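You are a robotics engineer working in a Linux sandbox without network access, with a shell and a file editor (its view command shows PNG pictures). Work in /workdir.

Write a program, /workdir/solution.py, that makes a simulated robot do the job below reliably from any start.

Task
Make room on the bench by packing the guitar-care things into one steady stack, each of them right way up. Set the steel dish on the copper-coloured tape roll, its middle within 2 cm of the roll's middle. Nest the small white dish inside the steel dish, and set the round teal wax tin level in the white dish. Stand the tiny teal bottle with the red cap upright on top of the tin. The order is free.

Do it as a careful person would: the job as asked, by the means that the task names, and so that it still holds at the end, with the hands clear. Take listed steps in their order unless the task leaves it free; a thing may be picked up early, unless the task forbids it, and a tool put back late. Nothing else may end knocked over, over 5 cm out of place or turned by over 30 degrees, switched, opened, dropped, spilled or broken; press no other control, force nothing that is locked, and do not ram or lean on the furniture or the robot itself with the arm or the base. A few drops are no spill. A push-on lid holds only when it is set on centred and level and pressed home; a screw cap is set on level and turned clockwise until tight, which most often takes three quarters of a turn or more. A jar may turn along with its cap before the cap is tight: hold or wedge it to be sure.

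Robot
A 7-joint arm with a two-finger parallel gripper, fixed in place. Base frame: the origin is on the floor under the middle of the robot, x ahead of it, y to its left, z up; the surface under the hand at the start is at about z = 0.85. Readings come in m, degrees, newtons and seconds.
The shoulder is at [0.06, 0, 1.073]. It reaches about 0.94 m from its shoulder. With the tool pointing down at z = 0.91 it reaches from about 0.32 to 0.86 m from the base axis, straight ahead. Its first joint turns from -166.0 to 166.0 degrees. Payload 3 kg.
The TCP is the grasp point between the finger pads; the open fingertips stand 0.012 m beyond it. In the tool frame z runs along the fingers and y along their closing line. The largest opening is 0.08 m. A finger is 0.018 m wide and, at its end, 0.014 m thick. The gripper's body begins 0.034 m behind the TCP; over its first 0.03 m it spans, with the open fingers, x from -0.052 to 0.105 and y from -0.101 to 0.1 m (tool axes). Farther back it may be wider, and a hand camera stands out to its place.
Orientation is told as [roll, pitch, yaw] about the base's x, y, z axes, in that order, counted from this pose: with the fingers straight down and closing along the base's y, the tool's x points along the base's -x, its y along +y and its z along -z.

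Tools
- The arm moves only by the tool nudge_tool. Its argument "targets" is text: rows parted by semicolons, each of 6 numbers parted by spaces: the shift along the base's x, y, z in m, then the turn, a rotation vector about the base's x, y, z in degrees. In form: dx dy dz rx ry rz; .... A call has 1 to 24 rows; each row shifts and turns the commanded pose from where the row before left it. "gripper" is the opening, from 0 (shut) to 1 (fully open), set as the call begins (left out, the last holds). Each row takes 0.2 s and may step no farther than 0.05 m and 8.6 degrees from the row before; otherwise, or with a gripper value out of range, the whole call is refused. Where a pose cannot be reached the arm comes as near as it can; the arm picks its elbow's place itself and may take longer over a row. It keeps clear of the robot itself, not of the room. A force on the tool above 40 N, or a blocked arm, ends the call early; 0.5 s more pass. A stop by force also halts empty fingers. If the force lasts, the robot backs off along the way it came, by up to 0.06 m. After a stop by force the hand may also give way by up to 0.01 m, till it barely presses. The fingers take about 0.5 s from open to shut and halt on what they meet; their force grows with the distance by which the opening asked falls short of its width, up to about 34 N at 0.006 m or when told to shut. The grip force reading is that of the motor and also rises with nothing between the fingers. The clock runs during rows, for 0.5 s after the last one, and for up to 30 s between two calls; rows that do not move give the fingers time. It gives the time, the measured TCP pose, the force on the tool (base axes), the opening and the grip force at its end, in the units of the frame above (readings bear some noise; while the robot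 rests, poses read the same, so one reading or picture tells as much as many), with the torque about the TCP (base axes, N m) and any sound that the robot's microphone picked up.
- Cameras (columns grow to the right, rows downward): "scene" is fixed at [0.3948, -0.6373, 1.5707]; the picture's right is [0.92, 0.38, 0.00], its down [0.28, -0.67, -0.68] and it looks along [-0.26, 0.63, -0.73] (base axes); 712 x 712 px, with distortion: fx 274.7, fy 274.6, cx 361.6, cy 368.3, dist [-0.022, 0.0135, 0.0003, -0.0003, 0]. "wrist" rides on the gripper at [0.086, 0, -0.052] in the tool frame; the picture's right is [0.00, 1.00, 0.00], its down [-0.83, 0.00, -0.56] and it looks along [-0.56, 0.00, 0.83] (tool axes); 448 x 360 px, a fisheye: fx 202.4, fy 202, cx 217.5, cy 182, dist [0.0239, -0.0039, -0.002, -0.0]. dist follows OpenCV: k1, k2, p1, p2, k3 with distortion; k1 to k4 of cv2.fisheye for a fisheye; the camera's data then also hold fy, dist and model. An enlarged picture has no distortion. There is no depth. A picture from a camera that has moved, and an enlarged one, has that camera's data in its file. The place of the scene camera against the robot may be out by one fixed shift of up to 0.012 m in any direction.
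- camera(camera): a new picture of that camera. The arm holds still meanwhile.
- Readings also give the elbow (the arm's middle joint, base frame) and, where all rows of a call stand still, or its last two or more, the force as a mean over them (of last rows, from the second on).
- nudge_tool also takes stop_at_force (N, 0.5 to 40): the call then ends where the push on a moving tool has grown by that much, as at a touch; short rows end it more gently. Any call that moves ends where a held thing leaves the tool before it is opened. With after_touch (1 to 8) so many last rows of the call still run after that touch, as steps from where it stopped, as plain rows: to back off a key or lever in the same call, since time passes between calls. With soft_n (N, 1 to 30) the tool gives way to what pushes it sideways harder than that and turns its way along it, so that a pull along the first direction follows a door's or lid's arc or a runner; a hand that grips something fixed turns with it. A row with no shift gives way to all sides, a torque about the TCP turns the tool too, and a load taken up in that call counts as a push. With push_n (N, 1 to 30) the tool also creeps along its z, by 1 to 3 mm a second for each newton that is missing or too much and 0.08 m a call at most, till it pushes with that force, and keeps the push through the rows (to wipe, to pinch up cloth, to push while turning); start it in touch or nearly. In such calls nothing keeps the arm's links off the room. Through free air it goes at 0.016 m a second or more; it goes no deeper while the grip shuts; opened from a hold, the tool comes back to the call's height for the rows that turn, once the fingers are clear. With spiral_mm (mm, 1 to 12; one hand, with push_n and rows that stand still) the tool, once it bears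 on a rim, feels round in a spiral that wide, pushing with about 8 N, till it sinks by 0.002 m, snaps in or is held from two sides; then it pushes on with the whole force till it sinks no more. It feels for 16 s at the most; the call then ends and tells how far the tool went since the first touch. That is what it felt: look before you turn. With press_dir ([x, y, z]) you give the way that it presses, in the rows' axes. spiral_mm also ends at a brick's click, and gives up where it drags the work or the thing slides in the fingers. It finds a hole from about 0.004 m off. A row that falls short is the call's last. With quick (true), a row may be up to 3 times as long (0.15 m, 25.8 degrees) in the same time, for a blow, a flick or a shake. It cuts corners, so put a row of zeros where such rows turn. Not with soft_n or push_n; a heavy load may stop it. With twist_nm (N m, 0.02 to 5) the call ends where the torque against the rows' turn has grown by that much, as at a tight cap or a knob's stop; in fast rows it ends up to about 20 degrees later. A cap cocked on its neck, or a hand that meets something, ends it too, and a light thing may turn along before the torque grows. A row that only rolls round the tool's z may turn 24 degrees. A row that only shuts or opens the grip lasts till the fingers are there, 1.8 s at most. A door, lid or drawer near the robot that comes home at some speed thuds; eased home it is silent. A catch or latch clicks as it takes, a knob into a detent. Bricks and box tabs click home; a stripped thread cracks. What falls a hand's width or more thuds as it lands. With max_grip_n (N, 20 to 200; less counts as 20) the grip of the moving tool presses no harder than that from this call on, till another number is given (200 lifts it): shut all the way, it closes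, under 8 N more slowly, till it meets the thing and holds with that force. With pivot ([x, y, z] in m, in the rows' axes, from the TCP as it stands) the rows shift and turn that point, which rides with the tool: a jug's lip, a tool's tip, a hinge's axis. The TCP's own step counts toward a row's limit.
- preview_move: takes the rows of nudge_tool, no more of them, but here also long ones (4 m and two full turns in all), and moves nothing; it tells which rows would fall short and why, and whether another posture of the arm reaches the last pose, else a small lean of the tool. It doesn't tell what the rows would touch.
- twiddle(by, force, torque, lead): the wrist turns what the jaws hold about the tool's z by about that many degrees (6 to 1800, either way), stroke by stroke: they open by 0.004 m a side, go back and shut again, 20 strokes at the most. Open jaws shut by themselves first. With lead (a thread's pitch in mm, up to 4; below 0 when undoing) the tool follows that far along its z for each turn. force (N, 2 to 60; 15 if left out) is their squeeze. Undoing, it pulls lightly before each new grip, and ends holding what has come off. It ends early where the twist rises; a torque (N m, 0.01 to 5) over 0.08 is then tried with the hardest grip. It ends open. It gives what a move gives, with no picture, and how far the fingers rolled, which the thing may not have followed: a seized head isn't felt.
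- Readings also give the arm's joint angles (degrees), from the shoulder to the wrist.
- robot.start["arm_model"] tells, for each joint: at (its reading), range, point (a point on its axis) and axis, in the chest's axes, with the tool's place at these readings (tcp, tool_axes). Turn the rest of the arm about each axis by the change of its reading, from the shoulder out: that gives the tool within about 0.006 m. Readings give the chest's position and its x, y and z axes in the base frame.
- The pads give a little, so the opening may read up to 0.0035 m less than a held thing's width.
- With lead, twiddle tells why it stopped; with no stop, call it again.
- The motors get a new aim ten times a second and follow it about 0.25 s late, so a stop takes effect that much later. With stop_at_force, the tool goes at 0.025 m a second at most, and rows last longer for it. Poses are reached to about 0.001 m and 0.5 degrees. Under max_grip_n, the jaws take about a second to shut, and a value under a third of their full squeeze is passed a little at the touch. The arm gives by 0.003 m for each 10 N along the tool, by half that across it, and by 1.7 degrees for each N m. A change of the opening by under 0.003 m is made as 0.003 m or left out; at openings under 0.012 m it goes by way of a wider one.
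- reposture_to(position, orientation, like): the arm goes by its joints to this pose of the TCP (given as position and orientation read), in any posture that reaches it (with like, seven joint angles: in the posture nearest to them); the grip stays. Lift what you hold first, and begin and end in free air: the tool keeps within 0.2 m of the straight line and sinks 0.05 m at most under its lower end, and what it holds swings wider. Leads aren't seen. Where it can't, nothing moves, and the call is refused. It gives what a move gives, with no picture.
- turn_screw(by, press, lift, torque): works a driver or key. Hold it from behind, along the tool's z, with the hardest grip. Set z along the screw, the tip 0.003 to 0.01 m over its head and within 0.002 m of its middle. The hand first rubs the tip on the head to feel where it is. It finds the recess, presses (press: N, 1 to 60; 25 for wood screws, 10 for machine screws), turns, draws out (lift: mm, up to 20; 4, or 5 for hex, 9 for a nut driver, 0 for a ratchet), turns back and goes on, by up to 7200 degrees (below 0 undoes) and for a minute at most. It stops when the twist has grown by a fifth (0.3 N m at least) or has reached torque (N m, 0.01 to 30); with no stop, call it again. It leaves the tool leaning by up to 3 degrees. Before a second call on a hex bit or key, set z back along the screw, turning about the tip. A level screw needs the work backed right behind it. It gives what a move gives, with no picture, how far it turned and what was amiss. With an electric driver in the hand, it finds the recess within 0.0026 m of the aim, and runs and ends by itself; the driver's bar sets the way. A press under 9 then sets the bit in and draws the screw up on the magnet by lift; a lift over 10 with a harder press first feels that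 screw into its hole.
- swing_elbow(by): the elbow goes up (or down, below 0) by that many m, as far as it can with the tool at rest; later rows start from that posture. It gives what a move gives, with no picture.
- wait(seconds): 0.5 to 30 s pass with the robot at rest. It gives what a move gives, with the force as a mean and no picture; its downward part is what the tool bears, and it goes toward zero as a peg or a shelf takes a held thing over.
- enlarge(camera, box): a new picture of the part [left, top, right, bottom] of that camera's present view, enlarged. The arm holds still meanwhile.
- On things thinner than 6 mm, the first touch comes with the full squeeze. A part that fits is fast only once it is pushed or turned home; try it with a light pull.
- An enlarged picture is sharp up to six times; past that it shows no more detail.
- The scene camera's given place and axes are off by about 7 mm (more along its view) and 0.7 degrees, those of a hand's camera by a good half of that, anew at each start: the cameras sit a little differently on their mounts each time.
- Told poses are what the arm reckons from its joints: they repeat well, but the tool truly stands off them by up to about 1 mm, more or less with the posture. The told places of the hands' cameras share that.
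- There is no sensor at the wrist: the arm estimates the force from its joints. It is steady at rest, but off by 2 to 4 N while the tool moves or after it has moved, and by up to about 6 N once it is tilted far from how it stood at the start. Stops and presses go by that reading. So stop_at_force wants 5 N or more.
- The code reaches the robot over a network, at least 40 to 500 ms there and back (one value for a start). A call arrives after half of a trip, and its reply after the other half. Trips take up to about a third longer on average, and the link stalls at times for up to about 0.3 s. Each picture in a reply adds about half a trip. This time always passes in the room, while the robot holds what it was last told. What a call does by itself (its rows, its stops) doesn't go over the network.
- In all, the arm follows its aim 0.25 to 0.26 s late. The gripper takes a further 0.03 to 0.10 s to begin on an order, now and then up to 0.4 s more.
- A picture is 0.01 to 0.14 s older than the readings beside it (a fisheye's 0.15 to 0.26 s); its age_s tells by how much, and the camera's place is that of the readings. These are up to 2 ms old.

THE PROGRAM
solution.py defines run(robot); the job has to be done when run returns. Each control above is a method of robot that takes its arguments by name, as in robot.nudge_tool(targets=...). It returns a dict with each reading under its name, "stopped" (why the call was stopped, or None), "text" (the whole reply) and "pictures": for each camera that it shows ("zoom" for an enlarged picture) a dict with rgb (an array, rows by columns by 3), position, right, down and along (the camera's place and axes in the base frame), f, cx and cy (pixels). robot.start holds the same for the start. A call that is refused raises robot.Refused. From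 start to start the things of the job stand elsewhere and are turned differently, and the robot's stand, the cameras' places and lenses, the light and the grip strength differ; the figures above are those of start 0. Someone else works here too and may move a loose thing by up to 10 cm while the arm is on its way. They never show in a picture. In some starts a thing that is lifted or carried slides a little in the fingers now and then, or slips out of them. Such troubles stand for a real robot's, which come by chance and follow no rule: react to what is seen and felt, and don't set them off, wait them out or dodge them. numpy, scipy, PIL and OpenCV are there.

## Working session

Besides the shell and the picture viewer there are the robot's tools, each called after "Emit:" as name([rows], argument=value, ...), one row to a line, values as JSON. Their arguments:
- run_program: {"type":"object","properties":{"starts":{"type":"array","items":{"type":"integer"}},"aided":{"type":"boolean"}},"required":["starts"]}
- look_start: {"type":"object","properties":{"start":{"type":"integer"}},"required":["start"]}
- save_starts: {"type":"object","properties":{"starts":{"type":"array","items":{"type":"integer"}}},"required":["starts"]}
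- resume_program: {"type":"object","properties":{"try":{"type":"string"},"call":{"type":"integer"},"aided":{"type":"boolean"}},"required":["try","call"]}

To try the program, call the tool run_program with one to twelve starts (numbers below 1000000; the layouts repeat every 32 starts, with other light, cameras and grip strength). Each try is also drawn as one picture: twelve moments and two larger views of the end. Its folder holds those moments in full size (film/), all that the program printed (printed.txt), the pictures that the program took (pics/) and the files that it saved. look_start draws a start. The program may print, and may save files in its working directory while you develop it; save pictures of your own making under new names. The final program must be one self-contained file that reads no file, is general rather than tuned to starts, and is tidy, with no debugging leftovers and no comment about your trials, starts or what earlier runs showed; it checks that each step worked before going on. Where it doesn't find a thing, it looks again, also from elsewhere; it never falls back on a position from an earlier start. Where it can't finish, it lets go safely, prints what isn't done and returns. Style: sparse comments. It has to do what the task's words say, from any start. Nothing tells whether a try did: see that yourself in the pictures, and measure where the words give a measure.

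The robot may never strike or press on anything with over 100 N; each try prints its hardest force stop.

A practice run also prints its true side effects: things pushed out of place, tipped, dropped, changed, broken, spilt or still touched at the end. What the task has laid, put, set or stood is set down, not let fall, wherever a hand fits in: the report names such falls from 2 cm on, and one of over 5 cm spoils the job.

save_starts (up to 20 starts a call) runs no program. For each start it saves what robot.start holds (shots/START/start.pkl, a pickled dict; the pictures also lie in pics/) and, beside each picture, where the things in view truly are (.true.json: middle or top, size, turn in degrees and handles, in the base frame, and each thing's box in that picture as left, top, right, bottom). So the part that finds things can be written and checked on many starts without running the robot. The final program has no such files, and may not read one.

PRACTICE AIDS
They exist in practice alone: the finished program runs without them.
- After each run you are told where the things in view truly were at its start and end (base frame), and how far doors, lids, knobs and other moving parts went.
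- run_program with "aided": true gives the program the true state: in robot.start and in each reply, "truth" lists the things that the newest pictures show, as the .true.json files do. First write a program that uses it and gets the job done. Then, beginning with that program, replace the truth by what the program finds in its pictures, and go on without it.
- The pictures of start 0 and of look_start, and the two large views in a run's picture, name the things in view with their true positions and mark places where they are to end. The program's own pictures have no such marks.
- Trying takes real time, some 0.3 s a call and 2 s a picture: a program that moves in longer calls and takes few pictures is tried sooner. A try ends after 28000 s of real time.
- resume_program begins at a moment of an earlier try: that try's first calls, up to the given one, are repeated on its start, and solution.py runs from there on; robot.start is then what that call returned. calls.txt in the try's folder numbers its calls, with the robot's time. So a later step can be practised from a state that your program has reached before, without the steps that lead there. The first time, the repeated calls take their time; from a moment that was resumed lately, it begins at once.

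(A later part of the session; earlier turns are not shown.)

Emit:
run_program(starts=[64,65,66,67,68,69,70,71], aided=true)

```text
start 64: the program ran to its end; ended at 286 s after 147 calls; force stops 0; side effects: none; picture: runs/015_start64/film.png
truly, at the start (base frame, m): steel parts dish middle [0.325, 0.33, 0.865], turned -64.0 degrees; roll of copper tape middle [0.503, 0.219, 0.862], turned -23.0 degrees; small oil dish middle [0.158, 0.372, 0.864], turned -134.0 degrees; wax tin middle [0.255, 0.482, 0.865], turned 23.0 degrees; small oil bottle middle [0.514, 0.644, 0.878], turned -45.0 degrees; truss rod wrench middle [0.49, 0.481, 0.858], turned -45.0 degrees; grey ruled work mat middle [0.626, 0.414, 0.854], turned -45.0 degrees
truly, at the end (base frame, m): steel parts dish middle [0.503, 0.219, 0.88], turned -103.0 degrees; roll of copper tape middle [0.503, 0.219, 0.862], turned -23.0 degrees; small oil dish middle [0.503, 0.219, 0.893], turned 96.0 degrees; wax tin middle [0.503, 0.219, 0.9], turned -57.0 degrees; small oil bottle middle [0.504, 0.22, 0.938], turned -145.0 degrees; truss rod wrench middle [0.49, 0.481, 0.858], turned -45.0 degrees; electric guitar middle [0.573, 0.489, 0.885], turned -45.0 degrees; grey ruled work mat middle [0.626, 0.414, 0.854], turned -45.0 degrees; shim packet middle [0.644, 0.48, 0.858], turned -25.0 degrees
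truly, parts that move: bass knob turns from 0 (shut) to 300 (open) degrees: 0 at the start, 0 to 0 on the way, 0 at the end; low e tuning key turns from 0 (shut) to 360 (open) degrees: 0 at the start, 0 to 0 on the way, 0 at the end; felt polishing wheel turns from 0 (shut) to 360 (open) degrees: -0 at the start, -0 to -0 on the way, -0 at the end; a string tuning key turns from 0 (shut) to 360 (open) degrees: 0 at the start, 0 to 0 on the way, 0 at the end; fan rotor turns from 0 (shut) to 360 (open) degrees: -0 at the start, -0 to -0 on the way, -0 at the end; fan head turns from -20 (shut) to 20 (open) degrees: 0 at the start, 0 to 0 on the way, 0 at the end; high e tuning key turns from 0 (shut) to 360 (open) degrees: -0 at the start, -0 to -0 on the way, -0 at the end; b string tuning key turns from 0 (shut) to 360 (open) degrees: -0 at the start, -0 to -0 on the way, -0 at the end
The stack is complete.
cpu 32 [([0.503, 0.219, 0.862], 0), ([0.503, 0.219, 0.88], 0), ([0.503, 0.219, 0.893], 0), ([0.503, 0.219, 0.9], 0), ([0.504, 0.22, 0.938], 0)]

start 65: the program ran to its end; ended at 249 s after 147 calls; force stops 0; side effects: none; picture: runs/015_start65/film.png
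truly, at the start (base frame, m): steel parts dish middle [0.383, -0.105, 0.865], turned -176.0 degrees; roll of copper tape middle [0.415, -0.445, 0.862], turned -179.0 degrees; small oil dish middle [0.52, 0.032, 0.864], turned -62.0 degrees; wax tin middle [0.543, -0.152, 0.865], turned -79.0 degrees; small oil bottle middle [0.819, 0.142, 0.878], turned -90.0 degrees
truly, at the end (base frame, m): steel parts dish middle [0.415, -0.444, 0.88], turned 33.0 degrees; roll of copper tape middle [0.415, -0.445, 0.862], turned -179.0 degrees; small oil dish middle [0.413, -0.444, 0.893], turned -91.0 degrees; wax tin middle [0.413, -0.444, 0.9], turned -147.0 degrees; small oil bottle middle [0.413, -0.445, 0.938], turned 137.0 degrees; white plug adapter middle [0.45, -0.55, 0.875], turned -90.0 degrees; cross screwdriver middle [0.587, -0.625, 0.865], turned -88.0 degrees
truly, parts that move: low e tuning key turns from 0 (shut) to 360 (open) degrees: 0 at the start, 0 to 0 on the way, 0 at the end; felt polishing wheel turns from 0 (shut) to 360 (open) degrees: -0 at the start, -0 to -0 on the way, -0 at the end; fan rotor turns from 0 (shut) to 360 (open) degrees: -0 at the start, -0 to -0 on the way, -0 at the end; fan head turns from -20 (shut) to 20 (open) degrees: 0 at the start, 0 to 0 on the way, 0 at the end; rotary tool switch slides from 0 (shut) to 8 (open) mm: 0 at the start, 0 to 0 on the way, 0 at the end; a string tuning key turns from 0 (shut) to 360 (open) degrees: 0 at the start, 0 to 0 on the way, 0 at the end; d string tuning key turns from 0 (shut) to 360 (open) degrees: 0 at the start, 0 to 0 on the way, 0 at the end
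The stack is complete.
cpu 46 [([0.415, -0.445, 0.862], 0), ([0.415, -0.444, 0.88], 0), ([0.413, -0.444, 0.893], 0), ([0.413, -0.444, 0.9], 1), ([0.413, -0.445, 0.938], 1)]

start 66: the program ran to its end; ended at 299 s after 184 calls; force stops 0; side effects: none; picture: runs/015_start66/film.png
truly, at the start (base frame, m): steel parts dish middle [0.617, 0.104, 0.865], turned 138.0 degrees; roll of copper tape middle [0.792, -0.049, 0.862], turned 157.0 degrees; small oil dish middle [0.476, 0.217, 0.864], turned 64.0 degrees; wax tin middle [0.438, 0.104, 0.865], turned 140.0 degrees; stained rag middle [0.517, 0.512, 0.88], its own corners [[0.441, 0.565, 0.854], [0.538, 0.419, 0.855], [0.596, 0.465, 0.857], [0.51, 0.59, 0.853]], 71% lying open; truss rod wrench middle [0.631, 0.41, 0.858], turned -45.0 degrees; neck rest middle [0.599, 0.532, 0.877], turned -45.0 degrees; low e tuning key middle [0.41, 0.639, 0.884], turned to 0.0 degrees (shut 0.0, open 360.0); yellow duster middle [0.157, 0.537, 0.851], its own corners [[-0.034, 0.539, 0.851], [0.148, 0.353, 0.851], [0.339, 0.534, 0.851], [0.157, 0.72, 0.851]], 100% lying open; a string tuning key middle [0.387, 0.667, 0.884], turned to 0.0 degrees (shut 0.0, open 360.0); black bench mat middle [0.564, 0.613, 0.851], turned -45.0 degrees; d string tuning key middle [0.364, 0.695, 0.884], turned to 0.0 degrees (shut 0.0, open 360.0)
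truly, at the end (base frame, m): steel parts dish middle [0.792, -0.05, 0.88], turned 46.0 degrees; roll of copper tape middle [0.792, -0.049, 0.862], turned 157.0 degrees; small oil dish middle [0.793, -0.051, 0.893], turned 83.0 degrees; wax tin middle [0.793, -0.051, 0.9], turned 51.0 degrees; small oil bottle middle [0.793, -0.053, 0.938], turned -176.0 degrees; white plug adapter middle [0.884, -0.176, 0.875], turned -45.0 degrees
truly, parts that move: low e tuning key turns from 0 (shut) to 360 (open) degrees: 0 at the start, 0 to 0 on the way, 0 at the end; a string tuning key turns from 0 (shut) to 360 (open) degrees: 0 at the start, 0 to 0 on the way, 0 at the end; d string tuning key turns from 0 (shut) to 360 (open) degrees: 0 at the start, 0 to 0 on the way, 0 at the end; fan rotor turns from 0 (shut) to 360 (open) degrees: -0 at the start, -0 to -0 on the way, -0 at the end; fan head turns from -20 (shut) to 20 (open) degrees: 0 at the start, 0 to 0 on the way, 0 at the end; rotary tool switch slides from 0 (shut) to 8 (open) mm: 0 at the start, 0 to 0 on the way, 0 at the end
Setback: the oil bottle is no longer where it was; Setback: the oil bottle is no longer where it was; The stack is complete.
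cpu 49 [([0.792, -0.049, 0.862], 0), ([0.792, -0.05, 0.88], 0), ([0.793, -0.051, 0.893], 0), ([0.793, -0.051, 0.9], 0), ([0.793, -0.053, 0.938], 0)]

start 67: the program ran to its end; ended at 257 s after 153 calls; force stops 0; side effects: none; picture: runs/015_start67/film.png
truly, at the start (base frame, m): steel parts dish middle [0.344, 0.149, 0.865], turned 142.0 degrees; roll of copper tape middle [0.527, -0.008, 0.862], turned -37.0 degrees; small oil dish middle [0.286, 0.39, 0.864], turned -5.0 degrees; wax tin middle [0.189, 0.502, 0.865], turned -16.0 degrees; small oil bottle middle [0.478, 0.609, 0.878], turned -45.0 degrees; yellow duster middle [-0.019, 0.573, 0.851], its own corners [[-0.21, 0.575, 0.851], [-0.029, 0.388, 0.851], [0.162, 0.569, 0.851], [-0.019, 0.755, 0.851]], 100% lying open; a string tuning key middle [0.21, 0.703, 0.884], turned to 0.0 degrees (shut 0.0, open 360.0); low e tuning key middle [0.233, 0.675, 0.884], turned to 0.0 degrees (shut 0.0, open 360.0); d string tuning key middle [0.187, 0.731, 0.884], turned to 0.0 degrees (shut 0.0, open 360.0); guitar lead plug, guitar end middle [0.089, 0.79, 0.859], turned -45.0 degrees; stained rag middle [0.34, 0.547, 0.88], its own corners [[0.264, 0.6, 0.854], [0.361, 0.455, 0.855], [0.419, 0.5, 0.857], [0.334, 0.626, 0.853]], 71% lying open; g string tuning key middle [0.259, 0.803, 0.884], turned to -0.0 degrees (shut 0.0, open 360.0)
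truly, at the end (base frame, m): steel parts dish middle [0.526, -0.007, 0.88], turned -28.0 degrees; roll of copper tape middle [0.527, -0.008, 0.862], turned -37.0 degrees; small oil dish middle [0.525, -0.007, 0.893], turned -75.0 degrees; wax tin middle [0.525, -0.007, 0.9], turned -167.0 degrees; small oil bottle middle [0.525, -0.007, 0.938], turned -173.0 degrees; white plug adapter middle [0.707, -0.141, 0.875], turned -45.0 degrees; low e string end middle [0.753, 0.151, 0.905]; a string end middle [0.755, 0.151, 0.905]; d string end middle [0.757, 0.152, 0.906]; g string end middle [0.765, 0.15, 0.907]; b string end middle [0.768, 0.151, 0.907]
truly, parts that move: a string tuning key turns from 0 (shut) to 360 (open) degrees: 0 at the start, 0 to 0 on the way, 0 at the end; low e tuning key turns from 0 (shut) to 360 (open) degrees: 0 at the start, 0 to 0 on the way, 0 at the end; d string tuning key turns from 0 (shut) to 360 (open) degrees: 0 at the start, 0 to 0 on the way, 0 at the end; g string tuning key turns from 0 (shut) to 360 (open) degrees: -0 at the start, -0 to -0 on the way, -0 at the end; fan rotor turns from 0 (shut) to 360 (open) degrees: -0 at the start, -0 to -0 on the way, -0 at the end; fan head turns from -20 (shut) to 20 (open) degrees: 0 at the start, 0 to 0 on the way, 0 at the end; rotary tool switch slides from 0 (shut) to 8 (open) mm: 0 at the start, 0 to 0 on the way, 0 at the end
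The stack is complete.
cpu 47 [([0.527, -0.008, 0.862], 0), ([0.526, -0.007, 0.88], 0), ([0.525, -0.007, 0.893], 0), ([0.525, -0.007, 0.9], 0), ([0.525, -0.007, 0.938], 0)]

start 68: the program ran to its end; ended at 252 s after 164 calls; force stops 0; side effects: none; picture: runs/015_start68/film.png
truly, at the start (base frame, m): steel parts dish middle [0.361, 0.272, 0.865], turned 135.0 degrees; roll of copper tape middle [0.411, 0.138, 0.862], turned -45.0 degrees; small oil dish middle [0.274, 0.421, 0.864], turned 170.0 degrees; wax tin middle [0.151, 0.438, 0.865], turned 88.0 degrees; small oil bottle middle [0.514, 0.644, 0.878], turned -45.0 degrees; truss rod wrench middle [0.49, 0.481, 0.858], turned -45.0 degrees; grey ruled work mat middle [0.626, 0.414, 0.854], turned -45.0 degrees; stained rag middle [0.376, 0.582, 0.88], its own corners [[0.299, 0.635, 0.854], [0.397, 0.49, 0.855], [0.455, 0.535, 0.857], [0.369, 0.661, 0.853]], 71% lying open; neck rest middle [0.458, 0.602, 0.877], turned -45.0 degrees; electric guitar middle [0.573, 0.489, 0.885], turned -45.0 degrees; shim packet middle [0.644, 0.48, 0.858], turned -25.0 degrees; white wire offcut middle [0.611, 0.549, 0.865]; black key case middle [0.62, 0.544, 0.859], turned -37.0 degrees
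truly, at the end (base frame, m): steel parts dish middle [0.411, 0.138, 0.88], turned 75.0 degrees; roll of copper tape middle [0.411, 0.138, 0.862], turned -45.0 degrees; small oil dish middle [0.412, 0.138, 0.893], turned 111.0 degrees; wax tin middle [0.411, 0.138, 0.9], turned 18.0 degrees; small oil bottle middle [0.411, 0.138, 0.938], turned -155.0 degrees
truly, parts that move: bass knob turns from 0 (shut) to 300 (open) degrees: 0 at the start, 0 to 0 on the way, 0 at the end; rotary tool switch slides from 0 (shut) to 8 (open) mm: 0 at the start, 0 to 0 on the way, 0 at the end; low e tuning key turns from 0 (shut) to 360 (open) degrees: 0 at the start, 0 to 0 on the way, 0 at the end; felt polishing wheel turns from 0 (shut) to 360 (open) degrees: -0 at the start, -0 to -0 on the way, -0 at the end; fan rotor turns from 0 (shut) to 360 (open) degrees: -0 at the start, -0 to -0 on the way, -0 at the end; fan head turns from -20 (shut) to 20 (open) degrees: 0 at the start, 0 to 0 on the way, 0 at the end; a string tuning key turns from 0 (shut) to 360 (open) degrees: 0 at the start, 0 to 0 on the way, 0 at the end; d string tuning key turns from 0 (shut) to 360 (open) degrees: 0 at the start, 0 to 0 on the way, 0 at the end
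Setback: the white dish is no longer where it was; The stack is complete.
cpu 43 [([0.411, 0.138, 0.862], 0), ([0.411, 0.138, 0.88], 0), ([0.412, 0.138, 0.893], 0), ([0.411, 0.138, 0.9], 0), ([0.411, 0.138, 0.938], 0)]

start 69: the program ran to its end; ended at 216 s after 147 calls; force stops 0; side effects: none; picture: runs/015_start69/film.png
truly, at the start (base frame, m): steel parts dish middle [0.339, 0.481, 0.865], turned 49.0 degrees; roll of copper tape middle [0.578, 0.433, 0.862], turned -100.0 degrees; small oil dish middle [0.382, 0.338, 0.864], turned -158.0 degrees; wax tin middle [0.272, 0.344, 0.865], turned 104.0 degrees; small oil bottle middle [0.208, 0.819, 0.878], turned 0.0 degrees; truss rod wrench middle [0.306, 0.686, 0.858], turned 0.0 degrees
truly, at the end (base frame, m): steel parts dish middle [0.578, 0.433, 0.88], turned -41.0 degrees; roll of copper tape middle [0.578, 0.433, 0.862], turned -100.0 degrees; small oil dish middle [0.58, 0.429, 0.893], turned 172.0 degrees; wax tin middle [0.58, 0.429, 0.9], turned 164.0 degrees; small oil bottle middle [0.582, 0.43, 0.938], turned -135.0 degrees
truly, parts that move: felt polishing wheel turns from 0 (shut) to 360 (open) degrees: -0 at the start, -0 to -0 on the way, -0 at the end; low e tuning key turns from 0 (shut) to 360 (open) degrees: 0 at the start, 0 to 0 on the way, 0 at the end; a string tuning key turns from 0 (shut) to 360 (open) degrees: 0 at the start, 0 to 0 on the way, 0 at the end; fan rotor turns from 0 (shut) to 360 (open) degrees: -0 at the start, -0 to -0 on the way, -0 at the end; fan head turns from -20 (shut) to 20 (open) degrees: 0 at the start, 0 to 0 on the way, 0 at the end; d string tuning key turns from 0 (shut) to 360 (open) degrees: 0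 at the start, 0 to 0 on the way, 0 at the end; rotary tool switch slides from 0 (shut) to 8 (open) mm: 0 at the start, 0 to 0 on the way, 0 at the end; pickup selector lever turns from -30 (shut) to 30 (open) degrees: 0 at the start, 0 to 0 on the way, 0 at the end
The stack is complete.
cpu 33 [([0.578, 0.433, 0.862], 0), ([0.578, 0.433, 0.88], 0), ([0.58, 0.429, 0.893], 0), ([0.58, 0.429, 0.9], 0), ([0.582, 0.43, 0.938], 0)]

start 70: the program ran to its end; ended at 241 s after 148 calls; force stops 0; side effects: none; picture: runs/015_start70/film.png
truly, at the start (base frame, m): steel parts dish middle [0.378, 0.509, 0.865], turned 86.0 degrees; roll of copper tape middle [0.667, 0.413, 0.862], turned 47.0 degrees; small oil dish middle [0.237, 0.354, 0.864], turned 0.0 degrees; wax tin middle [0.073, 0.438, 0.865], turned 19.0 degrees; small oil bottle middle [0.208, 0.819, 0.878], turned 0.0 degrees; low e tuning key middle [-0.012, 0.692, 0.884], turned to 0.0 degrees (shut 0.0, open 360.0); yellow duster middle [-0.118, 0.442, 0.851], its own corners [[-0.255, 0.308, 0.851], [0.005, 0.304, 0.851], [0.012, 0.567, 0.851], [-0.248, 0.571, 0.851]], 100% lying open; a string tuning key middle [-0.048, 0.696, 0.884], turned to 0.0 degrees (shut 0.0, open 360.0); stained rag middle [0.154, 0.678, 0.88], its own corners [[0.062, 0.661, 0.854], [0.234, 0.627, 0.855], [0.243, 0.7, 0.857], [0.094, 0.728, 0.853]], 71% lying open; d string tuning key middle [-0.084, 0.699, 0.884], turned to 0.0 degrees (shut 0.0, open 360.0); maple offcut middle [0.146, 0.688, 0.88], turned -10.0 degrees; guitar lead plug, guitar end middle [-0.195, 0.672, 0.859], turned 0.0 degrees; fan rotor middle [0.034, 0.863, 0.985], turned to -0.0 degrees (shut 0.0, open 360.0); fan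 head middle [0.033, 0.864, 0.985], turned to 0.0 degrees (shut -20.0, open 20.0); neck rest middle [0.198, 0.75, 0.877], turned 0.0 degrees; b string tuning key middle [-0.048, 0.804, 0.884], turned to -0.0 degrees (shut 0.0, open 360.0)
truly, at the end (base frame, m): steel parts dish middle [0.667, 0.413, 0.88], turned 98.0 degrees; roll of copper tape middle [0.667, 0.413, 0.862], turned 47.0 degrees; small oil dish middle [0.667, 0.411, 0.893], turned -80.0 degrees; wax tin middle [0.667, 0.411, 0.9], turned 29.0 degrees; small oil bottle middle [0.667, 0.411, 0.938], turned -146.0 degrees
truly, parts that move: low e tuning key turns from 0 (shut) to 360 (open) degrees: 0 at the start, 0 to 0 on the way, 0 at the end; a string tuning key turns from 0 (shut) to 360 (open) degrees: 0 at the start, 0 to 0 on the way, 0 at the end; d string tuning key turns from 0 (shut) to 360 (open) degrees: 0 at the start, 0 to 0 on the way, 0 at the end; fan rotor turns from 0 (shut) to 360 (open) degrees: -0 at the start, -0 to -0 on the way, -0 at the end; fan head turns from -20 (shut) to 20 (open) degrees: 0 at the start, 0 to 0 on the way, 0 at the end; b string tuning key turns from 0 (shut) to 360 (open) degrees: -0 at the start, -0 to -0 on the way, -0 at the end; felt polishing wheel turns from 0 (shut) to 360 (open) degrees: -0 at the start, -0 to -0 on the way, -0 at the end; rotary tool switch slides from 0 (shut) to 8 (open) mm: 0 at the start, 0 to 0 on the way, 0 at the end
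The stack is complete.
cpu 36 [([0.667, 0.413, 0.862], 0), ([0.667, 0.413, 0.88], 0), ([0.667, 0.411, 0.893], 0), ([0.667, 0.411, 0.9], 0), ([0.667, 0.411, 0.938], 0)]

start 71: the program ran to its end; ended at 357 s after 231 calls; force stops 0; side effects: none; picture: runs/015_start71/film.png
truly, at the start (base frame, m): steel parts dish middle [0.315, 0.245, 0.865], turned -134.0 degrees; roll of copper tape middle [0.541, 0.004, 0.862], turned 173.0 degrees; small oil dish middle [0.168, 0.442, 0.864], turned 104.0 degrees; wax tin middle [0.046, 0.474, 0.865], turned 135.0 degrees; small oil bottle middle [0.443, 0.715, 0.878], turned -45.0 degrees; electric guitar middle [0.503, 0.56, 0.885], turned -45.0 degrees; grey ruled work mat middle [0.555, 0.484, 0.854], turned -45.0 degrees; pickup selector lever middle [0.759, 0.458, 0.988], turned to 0.0 degrees (shut -30.0, open 30.0); loaded pickguard middle [0.787, 0.395, 1.034], turned -39.0 degrees; earth lead middle [0.769, 0.411, 0.916]; treble knob middle [0.762, 0.46, 0.941], turned to 0.0 degrees (shut 0.0, open 300.0); bass knob middle [0.734, 0.484, 0.929], turned to 0.0 degrees (shut 0.0, open 300.0); truss rod wrench middle [0.419, 0.552, 0.858], turned -45.0 degrees; shim packet middle [0.573, 0.551, 0.858], turned -25.0 degrees; white plug adapter middle [0.672, -0.035, 0.875], turned -45.0 degrees
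truly, at the end (base frame, m): steel parts dish middle [0.542, 0.004, 0.88], turned 29.0 degrees; roll of copper tape middle [0.541, 0.004, 0.862], turned 173.0 degrees; small oil dish middle [0.543, 0.004, 0.893], turned -101.0 degrees; wax tin middle [0.543, 0.004, 0.9], turned -161.0 degrees; small oil bottle middle [0.544, 0.004, 0.938], turned -70.0 degrees; white plug adapter middle [0.672, -0.035, 0.875], turned -45.0 degrees; cross screwdriver middle [0.822, 0.008, 0.865], turned -43.0 degrees
truly, parts that move: pickup selector lever turns from -30 (shut) to 30 (open) degrees: 0 at the start, 0 to 0 on the way, 0 at the end; treble knob turns from 0 (shut) to 300 (open) degrees: 0 at the start, 0 to 0 on the way, 0 at the end; bass knob turns from 0 (shut) to 300 (open) degrees: 0 at the start, 0 to 0 on the way, 0 at the end; felt polishing wheel turns from 0 (shut) to 360 (open) degrees: -0 at the start, -0 to -0 on the way, -0 at the end; rotary tool switch slides from 0 (shut) to 8 (open) mm: 0 at the start, 0 to 0 on the way, 0 at the end; fan rotor turns from 0 (shut) to 360 (open) degrees: -0 at the start, -0 to -0 on the way, -0 at the end; fan head turns from -20 (shut) to 20 (open) degrees: 0 at the start, 0 to 0 on the way, 0 at the end; low e tuning key turns from 0 (shut) to 360 (open) degrees: 0 at the start, 0 to 0 on the way, 0 at the end
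Setback: stopped in row 4: the held thing left the tool; the; Setback: stopped in row 4: the held thing left the tool; the; Setback: stopped in row 12: the held thing left the tool; th; The stack is complete.; found oil bottle tilt 88 z 0.863 (true (90, 0.862))
cpu 58 [([0.541, 0.004, 0.862], 0), ([0.542, 0.004, 0.88], 0), ([0.543, 0.004, 0.893], 0), ([0.543, 0.004, 0.9], 0), ([0.544, 0.004, 0.938], 0)]
```

```bash
cd /workdir; cut -c1-170 runs/015_start66/trace.txt | awk '/find oil bottle/{f=1} f' | head -75
```

```text
find oil bottle
look_near oil bottle [0.647, 0.608, 0.85] 
  #115 187.1   [0.7912, -0.0499, 1.0099] [0.2, -0.1, 20.3] op 0.056 F [1.6, 1.5, -0.3] q [143, -48, -128, 71, -37, 76, -7] el 1.24   
  #116 189.8   [0.4791, -0.0292, 1.1801] [0.2, -0.1, -4.2] op 0.056 F [1.4, -0.7, -1.5] q [118, 38, -136, 127, 26, 83, -23] el 1.36   
  #117 190.9   [0.4786, -0.0279, 1.1801] [-0.1, 0.2, -3.8] op 0.056 F [0.0, -0.2, -1.3] q [118, 38, -135, 127, 25, 83, -23] el 1.36   
  #118 196.2 repost  [0.4789, -0.0286, 1.1805] [0.2, 0.1, -3.9] op 0.056 F [1.3, 1.4, -1.4] q [-3, -25, 0, 128, 0, 77, 0] el 1.39   
  #119 201.7   [0.435, 0.2787, 1.1736] [0.1, 22.9, 174.2] op 0.056 F [0.7, 0.5, -0.4] q [37, -25, 4, 135, -17, 56, -125] el 1.39   
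  #120 203.9   [0.4212, 0.3739, 1.1702] [-0.1, 30.0, -134.0] op 0.056 F [-0.7, 1.6, 0.3] q [56, -22, -9, 137, -6, 34, -175] el 1.40   
  #121 205.0   [0.4213, 0.3737, 1.1703] [-0.1, 30.0, -134.2] op 0.056 F [-0.6, 1.2, 0.2] q [55, -22, -9, 137, -6, 34, -175] el 1.40   
  #122 206.1   [0.4214, 0.3746, 1.1693] [-0.1, 30.0, -133.7] op 0.056 F [-0.1, 0.7, -0.2] q [56, -22, -9, 137, -6, 34, -175] el 1.40   
    fit oil bottle pic 41 sup 0.76 foot [0.6539, 0.5734, 0.8594] tilt 0.9 d [-10.1, -8.1, 9.4] ERR [-1.4, -0.8, 4.5] 0
survey [0.654, 0.573, 0.859]
  #126 209.4   [0.3865, 0.3383, 1.1699] [-0.1, 30.0, -133.7] op 0.056 F [0.8, 1.5, 0.9] q [55, -31, -8, 145, -7, 36, -174] el 1.39   
  #128 211.3   [0.4576, 0.3398, 1.1691] [-0.1, 30.0, -133.6] op 0.056 F [-0.9, 1.1, -2.3] q [56, -22, -15, 137, -4, 34, -182] el 1.40   
plan_grasp  
easiest  
  pose [0.6527, 0.5724, 0.9073] [176.0, -0.0, 14.0, 0.0] cost 0.70
  #130 215.6  {'gripp': 0.3} [0.4576, 0.3398, 1.1691] [-0.1, 30.0, -133.7] op 0.024 F [-0.9, 1.1, -2.5] q [56, -22, -15, 137, -5, 34, -182] el 1.40   
  #131 218.1   [0.6285, 0.5525, 1.033] [0.4, 13.8, -140.1] op 0.024 F [-0.5, 2.2, -0.5] q [52, 41, -12, 68, 8, 57, -179] el 1.26   
  #132 219.1   [0.6287, 0.5521, 1.0333] [-0.2, 13.8, -140.2] op 0.024 F [0.1, 1.1, 1.2] q [52, 41, -12, 68, 8, 57, -179] el 1.26   
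    fit oil bottle pic 45 sup 0.00 foot [0.6549, 0.5736, 0.8551] tilt 0.0 d [1.0, 0.2, -4.4] ERR [-0.1, -0.4, 0.2] 0
Setback: the oil bottle is no longer where it was
recover
  #134 223.6   [0.6232, 0.5465, 1.0631] [-0.2, 13.8, -140.2] op 0.024 F [-0.6, 2.8, -0.2] q [52, 38, -12, 68, 7, 60, -179] el 1.27   
  #135 224.7   [0.6232, 0.5466, 1.0631] [-0.2, 13.8, -140.2] op 0.024 F [-0.8, 2.6, 0.0] q [52, 38, -12, 68, 7, 60, -179] el 1.27   
add_next
find oil bottle
look_near oil bottle [0.654, 0.573, 0.859] 
  #136 227.2   [0.4341, 0.3612, 1.1702] [0.2, 30.5, -135.6] op 0.024 F [0.0, 1.5, -0.3] q [58, -22, -13, 137, -9, 34, -173] el 1.40   
  #137 228.2   [0.4341, 0.3614, 1.1695] [0.2, 29.9, -136.1] op 0.024 F [0.7, 1.7, 1.4] q [58, -22, -13, 137, -9, 34, -173] el 1.40   
    fit oil bottle pic 47 sup 0.77 foot [0.6542, 0.5732, 0.8597] tilt 1.1 d [-10.7, -9.6, 9.7] ERR [-1.2, -0.9, 4.8] 0
survey [0.654, 0.573, 0.86]
  #141 231.5   [0.3984, 0.3261, 1.1698] [0.2, 29.9, -136.1] op 0.024 F [0.5, 2.8, 0.4] q [56, -32, -11, 145, -11, 36, -171] el 1.38   
  #143 233.3   [0.4689, 0.3256, 1.1699] [0.0, 29.7, -136.2] op 0.024 F [-0.5, 1.1, 0.3] q [58, -22, -19, 136, -8, 35, -179] el 1.40   
plan_grasp  
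easiest  
  pose [0.653, 0.5722, 0.9075] [176.0, -0.0, 14.0, 0.0] cost 0.70
  #145 236.8  {'gripp': 0.3} [0.4687, 0.326, 1.1697] [0.0, 29.7, -136.1] op 0.024 F [-1.1, 2.1, 0.5] q [58, -22, -19, 136, -8, 35, -179] el 1.40   
  #146 239.3   [0.6294, 0.5518, 1.0333] [-0.4, 14.0, -140.2] op 0.024 F [0.6, -0.1, 0.3] q [54, 41, -15, 68, 11, 57, -180] el 1.26   
  #147 240.4   [0.6281, 0.5518, 1.0343] [0.1, 14.1, -140.0] op 0.024 F [0.2, 0.5, 0.2] q [54, 41, -15, 68, 10, 57, -180] el 1.26   
    fit oil bottle pic 51 sup 0.00 foot [0.6551, 0.5737, 0.855] tilt 0.1 d [0.9, 0.5, -4.7] ERR [0.1, -0.2, 0.1] 0
Setback: the oil bottle is no longer where it was
recover
  #149 244.1   [0.6226, 0.547, 1.0638] [0.1, 14.1, -140.0] op 0.024 F [1.2, 1.4, 0.2] q [56, 38, -18, 69, 11, 60, -181] el 1.27   
  #150 245.2   [0.6227, 0.547, 1.0636] [0.1, 14.1, -140.0] op 0.024 F [1.2, 1.4, 0.0] q [56, 38, -18, 69, 11, 60, -181] el 1.27   
add_next
find oil bottle
look_near oil bottle [0.654, 0.573, 0.86] 
  #151 247.6   [0.4335, 0.361, 1.1694] [0.2, 30.0, -135.9] op 0.024 F [1.6, 1.5, 0.5] q [61, -22, -16, 137, -11, 35, -171] el 1.40   
  #152 248.7   [0.4339, 0.3613, 1.1704] [0.2, 29.9, -135.9] op 0.024 F [1.0, 0.9, 0.3] q [61, -22, -16, 137, -11, 35, -171] el 1.40   
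    fit oil bottle pic 53 sup 0.76 foot [0.6546, 0.5735, 0.8588] tilt 1.1 d [-9.1, -9.2, 8.8] ERR [-0.8, -0.6, 3.9] 0
survey [0.655, 0.573, 0.859]
  #156 252.1   [0.3993, 0.3265, 1.1706] [0.2, 29.9, -136.0] op 0.024 F [0.7, 2.2, -0.4] q [61, -32, -16, 144, -15, 37, -168] el 1.38   
  #158 254.0   [0.4685, 0.3254, 1.1696] [0.0, 30.0, -135.9] op 0.024 F [-1.2, 1.7, -1.0] q [63, -23, -23, 136, -11, 35, -177] el 1.39   
plan_grasp  
easiest  
  pose [0.6534, 0.5724, 0.9066] [177.0, -0.0, 14.0, 0.0] cost 0.70
  #160 258.3  {'gripp': 0.3} [0.4683, 0.3254, 1.1697] [0.1, 30.1, -135.9] op 0.024 F [-0.8, 1.8, -0.9] q [63, -23, -23, 137, -11, 35, -177] el 1.39   
  #161 260.7   [0.6294, 0.552, 1.0328] [0.0, 14.0, -139.2] op 0.024 F [0.0, 0.9, -0.3] q [57, 42, -20, 68, 15, 57, -183] el 1.26   
  #162 261.8   [0.6291, 0.5516, 1.0332] [0.0, 14.1, -139.2] op 0.024 F [1.0, 1.4, -0.2] q [57, 42, -20, 68, 15, 57, -183] el 1.26   
    fit oil bottle pic 57 sup 0.96 foot [0.6549, 0.5736, 0.8553] tilt 0.0 d [0.3, 0.1, -3.5] ERR [-0.1, -0.4, 0.4] 0
  #164 267.8  {'stop_': 12} [0.6489, 0.5675, 0.9319] [0.0, 14.0, -138.7] op 0.024 F [1.4, 1.4, -0.1] q [55, 53, -18, 62, 17, 51, -184] el 1.20   
    fit oil bottle pic 58 sup 0.95 foot [0.6547, 0.5734, 0.8559] tilt 0.2 d [-0.1, -0.2, 0.6] ERR [-0.2, -0.6, 1.0] 0
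  #166 269.9  {'stop_': 12} [0.6505, 0.5691, 0.9239] [0.0, 14.0, -139.2] op 0.024 F [-0.7, 0.9, -1.0] q [55, 54, -18, 61, 17, 51, -183] el 1.19   
take  
  #167 271.6  {'stop_': 7} [0.6543, 0.5728, 0.9029] [0.0, 13.9, -138.7] op 0.024 F [-0.5, -0.3, 0.0] q [55, 58, -19, 59, 19, 51, -184] el 1.17   
  #168 272.8  {'gripp': 0.0} [0.6544, 0.5726, 0.9028] [0.0, 13.9, -138.7] op 0.0138 F [-0.5, -0.6, 0.2] q [55, 58, -19, 59, 19, 51, -184] el 1.17   
lift
  #169 274.5   [0.6542, 0.573, 0.9755] [0.0, 13.9, -138.7] op 0.0138 F [1.2, 0.4, -0.2] q [54, 53, -18, 56, 16, 58, -183] el 1.20   
  #170 277.2   [0.474, 0.4145, 0.9751] [-0.1, 13.8, -139.1] op 0.0138 F [2.3, 1.6, -0.2] q [72, 8, -27, 128, 5, 30, -179] el 1.37   
put 
easiest  
  pose [0.793, -0.0506, 0.9619] [93.9, -0.0, 14.1, 0.0] cost 0.23
  #171 281.9   [0.7938, -0.0512, 0.9746] [-0.3, 13.9, 90.2] op 0.0138 F [1.4, 0.1, 0.4] q [32, 49, -49, 76, 23, 66, -103] el 1.24   
    fit oil bottle pic 59 sup 0.86 foot [0.7933, -0.0522, 0.9272] tilt 1.0 d [-1.2, -0.2, -0.5] ERR [-0.1, 0.0, 0.3] 1
```

```bash
cd /workdir; grep -nE "^[a-zA-Z]|fit |left the" runs/015_start71/trace.txt | cut -c1-200 | awk '/add_next/{f=1} f' | grep -vE "^[0-9]+:(easiest|plan_grasp|survey|release)" | head -120
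```

```text
26:add_next
27:find steel dish
28:look_near steel dish [0.326, 0.248, 0.85] 
32:    fit steel dish pic 11 sup 0.72 foot [0.3158, 0.2439, 0.8515] tilt 0.4 d [3.8, -4.1, 1.5] ERR [0.8, -1.0, 1.6] 0
42:    fit steel dish pic 15 sup 0.67 foot [0.3162, 0.2444, 0.8505] tilt 0.1 d [0.4, 0.4, -1.1] ERR [1.1, -0.7, 0.5] 0
44:    fit steel dish pic 16 sup 0.63 foot [0.316, 0.2445, 0.8501] tilt 0.1 d [-0.2, 0.2, -0.3] ERR [1.0, -0.5, 0.2] 0
46:take  
49:lift
51:put 
55:    fit steel dish pic 17 sup 0.77 foot [0.5424, 0.0042, 0.9055] tilt 2.0 d [1.0, 0.0, -2.6] ERR [0.8, -0.1, -0.5] 2
56:    fit tape roll pic 17 sup 0.77 foot [0.5423, 0.0044, 0.8513] tilt 0.7 d [0.3, 0.0, 1.3] ERR [1.3, 0.6, 1.8] 0
60:    fit steel dish pic 18 sup 0.76 foot [0.5427, 0.0048, 0.864] tilt 0.0 d [-0.2, 0.5, -0.2] ERR [0.7, 0.8, -0.9] 0
65:    fit steel dish pic 19 sup 0.76 foot [0.5436, 0.005, 0.8644] tilt 0.5 d [1.3, 0.6, -0.6] ERR [1.5, 0.9, -0.5] 0
66:add_next
67:find white dish
68:look_near white dish [0.172, 0.45, 0.85] 
73:    fit white dish pic 21 sup 0.75 foot [0.1676, 0.4404, 0.8525] tilt 1.0 d [-2.4, 0.4, 2.5] ERR [-0.4, -1.3, 3.0] 0
83:    fit white dish pic 25 sup 0.76 foot [0.1678, 0.4415, 0.8507] tilt 0.7 d [0.2, 1.1, -1.8] ERR [-0.3, -0.3, 1.2] 0
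85:    fit white dish pic 26 sup 0.71 foot [0.1675, 0.4416, 0.8501] tilt 0.4 d [-0.3, 0.1, -0.6] ERR [-0.6, -0.3, 0.6] 0
87:take  
90:lift
91:  #73 112.4   [0.1672, 0.4411, 0.9393] [-0.1, 0.1, 90.1] op 0.017 F [-0.3, -0.6, 0.4] q [6, -11, 70, 144, 15, 40, -25] el 1.39 stopped in row 4: the held thing left the tool; the commande  
92:Setback: stopped in row 4: the held thing left the tool; the commanded pose is now the measured one
93:recover
99:add_next
100:find white dish
101:look_near white dish [0.167, 0.441, 0.939] 
104:    fit white dish pic 28 sup 0.69 foot [0.1761, 0.4399, 0.852] tilt 0.4 d [-1.1, 2.8, 2.0] ERR [-0.0, -1.1, 2.5] 0
108:search_fallen  white dish 
109:    fit white dish pic 32 sup 0.71 foot [0.1756, 0.44, 0.8519] tilt 0.5 d [0.9, 4.3, -10.8] ERR [-0.4, -0.9, 2.4] 0
116:    fit white dish pic 33 sup 0.79 foot [0.1771, 0.4418, 0.8505] tilt 0.7 d [1.5, 1.8, -1.4] ERR [0.9, 0.9, 1.0] 0
118:    fit white dish pic 34 sup 0.74 foot [0.1766, 0.4418, 0.8499] tilt 0.5 d [-0.5, -0.1, -0.6] ERR [0.5, 0.8, 0.4] 0
120:take  
123:lift
124:  #98 148.7   [0.1758, 0.4418, 0.9398] [-0.1, 0.0, 179.9] op 0.0173 F [-0.5, -0.4, -0.4] q [34, -4, 41, 144, 4, 39, -108] el 1.39 stopped in row 4: the held thing left the tool; the commande  
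125:Setback: stopped in row 4: the held thing left the tool; the commanded pose is now the measured one
126:recover
132:add_next
133:find white dish
134:look_near white dish [0.176, 0.442, 0.94] 
137:    fit white dish pic 36 sup 0.74 foot [0.1734, 0.4302, 0.8529] tilt 1.4 d [-2.2, 0.3, 2.9] ERR [0.4, -1.4, 3.4] 0
141:search_fallen  white dish 
142:    fit white dish pic 40 sup 0.61 foot [0.1727, 0.4309, 0.9093] tilt 179.3 d [-0.6, -0.4, -4.5] ERR [-0.1, -1.0, 30.8] 0
149:    fit white dish pic 41 sup 0.77 foot [0.1733, 0.4313, 0.8506] tilt 0.8 d [-0.0, 1.1, -2.3] ERR [0.3, -0.5, 1.1] 0
151:    fit white dish pic 42 sup 0.72 foot [0.1731, 0.4318, 0.8499] tilt 0.4 d [-0.2, 0.5, -0.7] ERR [0.1, -0.1, 0.4] 0
153:take  
156:lift
158:put 
163:    fit white dish pic 43 sup 0.75 foot [0.5431, 0.0038, 0.9078] tilt 0.5 d [-0.4, -0.9, 0.8] ERR [1.1, 0.9, 0.3] 1
164:    fit steel dish pic 43 sup 0.82 foot [0.5434, 0.0049, 0.8646] tilt 0.6 d [-0.2, -0.1, -0.4] ERR [1.3, 0.7, -0.3] 0
167:    fit white dish pic 44 sup 0.74 foot [0.5442, 0.005, 0.8794] tilt 0.3 d [0.3, 0.2, -0.2] ERR [1.3, 0.9, -0.1] 0
172:    fit white dish pic 45 sup 0.80 foot [0.5441, 0.0049, 0.8789] tilt 0.2 d [0.7, 0.0, -0.1] ERR [1.1, 0.9, 0.4] 0
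173:add_next
174:find wax tin
175:look_near wax tin [0.048, 0.478, 0.85] 
183:    fit wax tin pic 47 sup 0.77 foot [0.0463, 0.4747, 0.8509] tilt 0.6 d [-1.7, 2.7, 0.9] ERR [0.3, 0.9, 0.9] 0
193:    fit wax tin pic 51 sup 0.77 foot [0.0457, 0.475, 0.8499] tilt 0.7 d [-0.6, 0.3, -1.0] ERR [-0.2, 0.9, -0.1] 0
195:    fit wax tin pic 52 sup 0.81 foot [0.0458, 0.4745, 0.8503] tilt 0.7 d [0.1, -0.6, 0.4] ERR [-0.0, 0.5, 0.3] 0
197:take  
200:lift
202:put 
206:    fit wax tin pic 53 sup 0.74 foot [0.5453, 0.0044, 0.9198] tilt 1.1 d [0.6, -0.3, -2.2] ERR [1.2, 1.1, 0.8] 2
207:    fit white dish pic 53 sup 0.90 foot [0.544, 0.0047, 0.8792] tilt 0.1 d [-0.1, -0.2, 0.2] ERR [1.0, 0.7, 0.7] 0
211:    fit wax tin pic 54 sup 0.66 foot [0.5446, 0.005, 0.8855] tilt 0.4 d [0.8, -0.6, -0.1] ERR [1.5, 1.0, 0.5] 1
216:    fit wax tin pic 55 sup 0.89 foot [0.5447, 0.0053, 0.8846] tilt 0.8 d [0.8, 0.6, -0.4] ERR [1.7, 1.1, -0.4] 1
217:add_next
218:find oil bottle
219:look_near oil bottle [0.459, 0.728, 0.85] 
224:    fit oil bottle pic 57 sup 0.73 foot [0.4433, 0.715, 0.8596] tilt 0.5 d [-6.2, -10.5, 9.6] ERR [0.2, -0.0, 4.7] 0
234:    fit oil bottle pic 61 sup 0.96 foot [0.4431, 0.7161, 0.8558] tilt 0.0 d [-0.2, 1.0, -3.8] ERR [0.1, 1.1, 0.9] 0
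236:    fit oil bottle pic 62 sup 0.93 foot [0.4428, 0.7159, 0.8556] tilt 0.2 d [-0.3, -0.2, -0.2] ERR [-0.1, 0.9, 0.7] 0
238:take  
241:lift
244:put 
247:  #190 295.5   [0.4093, 0.2674, 0.9763] [-0.3, 14.1, 155.1] op 0.0 F [-1.0, 1.2, 0.1] q [57, -13, -17, 149, -26, 39, -95] el 1.40 stopped in row 12: the held thing left the tool; the command  
248:Setback: stopped in row 12: the held thing left the tool; the commanded pose is now the measured one
249:recover
255:add_next
256:find oil bottle
257:look_near oil bottle [0.409, 0.267, 0.976] 
260:    fit oil bottle pic 64 sup 0.49 foot [0.361, 0.3508, 0.8431] tilt 11.5 d [0.9, -7.0, -6.9] ERR [0.5, 2.4, 3.8] 90
264:search_fallen  oil bottle 
265:    fit oil bottle pic 68 sup 0.93 foot [0.3539, 0.331, 0.8628] tilt 88.4 d [0.4, 1.9, -3.9] ERR [-0.4, 0.1, 1.4] 90
273:    fit oil bottle pic 69 sup 0.84 foot [0.3535, 0.3319, 0.862] tilt 90.3 d [-0.5, 0.9, -0.8] ERR [-0.9, 1.0, -0.2] 90
275:    fit oil bottle pic 70 sup 0.79 foot [0.3537, 0.3316, 0.8615] tilt 89.8 d [0.2, -0.3, -0.5] ERR [-0.7, 0.7, -0.4] 90
277:take  
280:lift
282:put 
287:    fit oil bottle pic 71 sup 0.91 foot [0.545, 0.0048, 0.9539] tilt 1.2 d [1.0, -1.2, 1.1] ERR [0.8, 1.2, 0.0] 0
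288:    fit wax tin pic 71 sup 0.77 foot [0.5444, 0.0057, 0.8842] tilt 2.2 d [-0.3, 0.4, -0.8] ERR [1.4, 1.1, -0.8] 1
291:    fit oil bottle pic 72 sup 0.85 foot [0.5444, 0.0058, 0.9143] tilt 0.1 d [-0.3, 0.4, -0.4] ERR [0.5, 1.8, -0.6] 0
296:    fit oil bottle pic 73 sup 0.87 foot [0.5448, 0.0054, 0.9145] tilt 0.3 d [0.3, -0.3, -0.5] ERR [0.8, 1.5, -0.4] 0
297:take_stock
301:    fit oil bottle pic 75 sup 0.72 foot [0.5455, 0.0046, 0.9133] tilt 0.3 d [0.8, -0.8, -1.7] ERR [1.5, 0.5, -1.6] 0
302:The stack is complete.
```

```bash
cd /workdir; cat showlog.py; python3 showlog.py runs/015_start66 3 420 45 51 57; cat trel.py | head -30
```

```text
import sys,pickle,cv2,numpy as np
from vis import mont,g
def load(d):
    L=pickle.load(open(f'runs/{d}/log.pkl','rb'))
    for e in L: e['pic']['rgb']=cv2.imdecode(e['pic']['rgb'],1)[:,:,::-1].copy()
    return L
if __name__=='__main__':
    L=load(sys.argv[1])
    if len(sys.argv)==2:
        print([(i,e['cam'][0],e['n']) for i,e in enumerate(L)])
    else:
        idx=[int(a) for a in sys.argv[4:]]
        ims=[]
        for i in idx:
            im=g(L[i]['pic']['rgb']); cv2.putText(im,str(i),(5,25),0,0.8,(255,255,0),2); ims.append(im)
        cv2.imwrite('v/m.png',mont(ims,int(sys.argv[2]),int(sys.argv[3])))
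import sys,time; from showlog import *
exec(open('src/1_shapes.py').read()+open('src/2_vision.py').read()+open('src/3_arm.py').read())
def view(e):
    pose=Pose(np.array(e['pos']),Rotation.from_euler('xyz',e['ori'],degrees=True).as_matrix()@DOWN)
    return View(e['pic'],e['mount'],(pose,e['op']))
def relief(views,middle,half=0.17,cell=0.0015):
    first=views[0]
    ground,rgb,seen=first.plan(middle,half,BENCH+0.02,cell)
    levels=np.arange(BENCH-0.012,BENCH+0.12,0.003)
    blur=lambda a,s:cv2.GaussianBlur(a,(0,0),s)
    def detail(v,p):
        a=np.log(v.sample(v.project(p))+30); return a-blur(a,2.5)
    a=detail(first,ground); costs=[]; P=[]
    for z in levels:
        p=ground+(first.centre-ground)*(z-ground[0,0,2])/(first.centre[2]-ground[0,0,2]); P.append(p)
        c=0
        for v in views[1:]:
            b=detail(v,p)
            c=c+(blur(((a-b)**2).sum(-1),2)+1e-4)/(blur((a*a+b*b).sum(-1),2)+1e-4)
        costs.append(c/(len(views)-1))
    costs=np.array(costs); k=costs.argmin(0); best=costs.min(0)
    rival=np.where(abs(np.arange(len(levels))[:,None,None]-k)>3,costs,9).min(0)
    pts=np.take_along_axis(np.array(P),k[None,:,:,None],0)[0]
    sure=(best<0.3)&(rival>1.5*best+0.05)&(k>0)&(k<len(levels)-1)
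    for v in views: sure&=v.shows(pts)
    return rgb,pts,sure,best
if __name__=='__main__':
    ims=[]
    for d in sys.argv[1:]:
        L=load(d); tags=sorted({e.get('tag') for e in L if e.get('tag') and e['tag'][-1]!='w'})Traceback (most recent call last):
  File "/workdir/showlog.py", line 8, in <module>
    L=load(sys.argv[1])
  File "/workdir/showlog.py", line 4, in load
    L=pickle.load(open(f'runs/{d}/log.pkl','rb'))
                  ~~~~^^^^^^^^^^^^^^^^^^^^^^^^^^
FileNotFoundError: [Errno 2] No such file or directory: 'runs/runs/015_start66/log.pkl'
```

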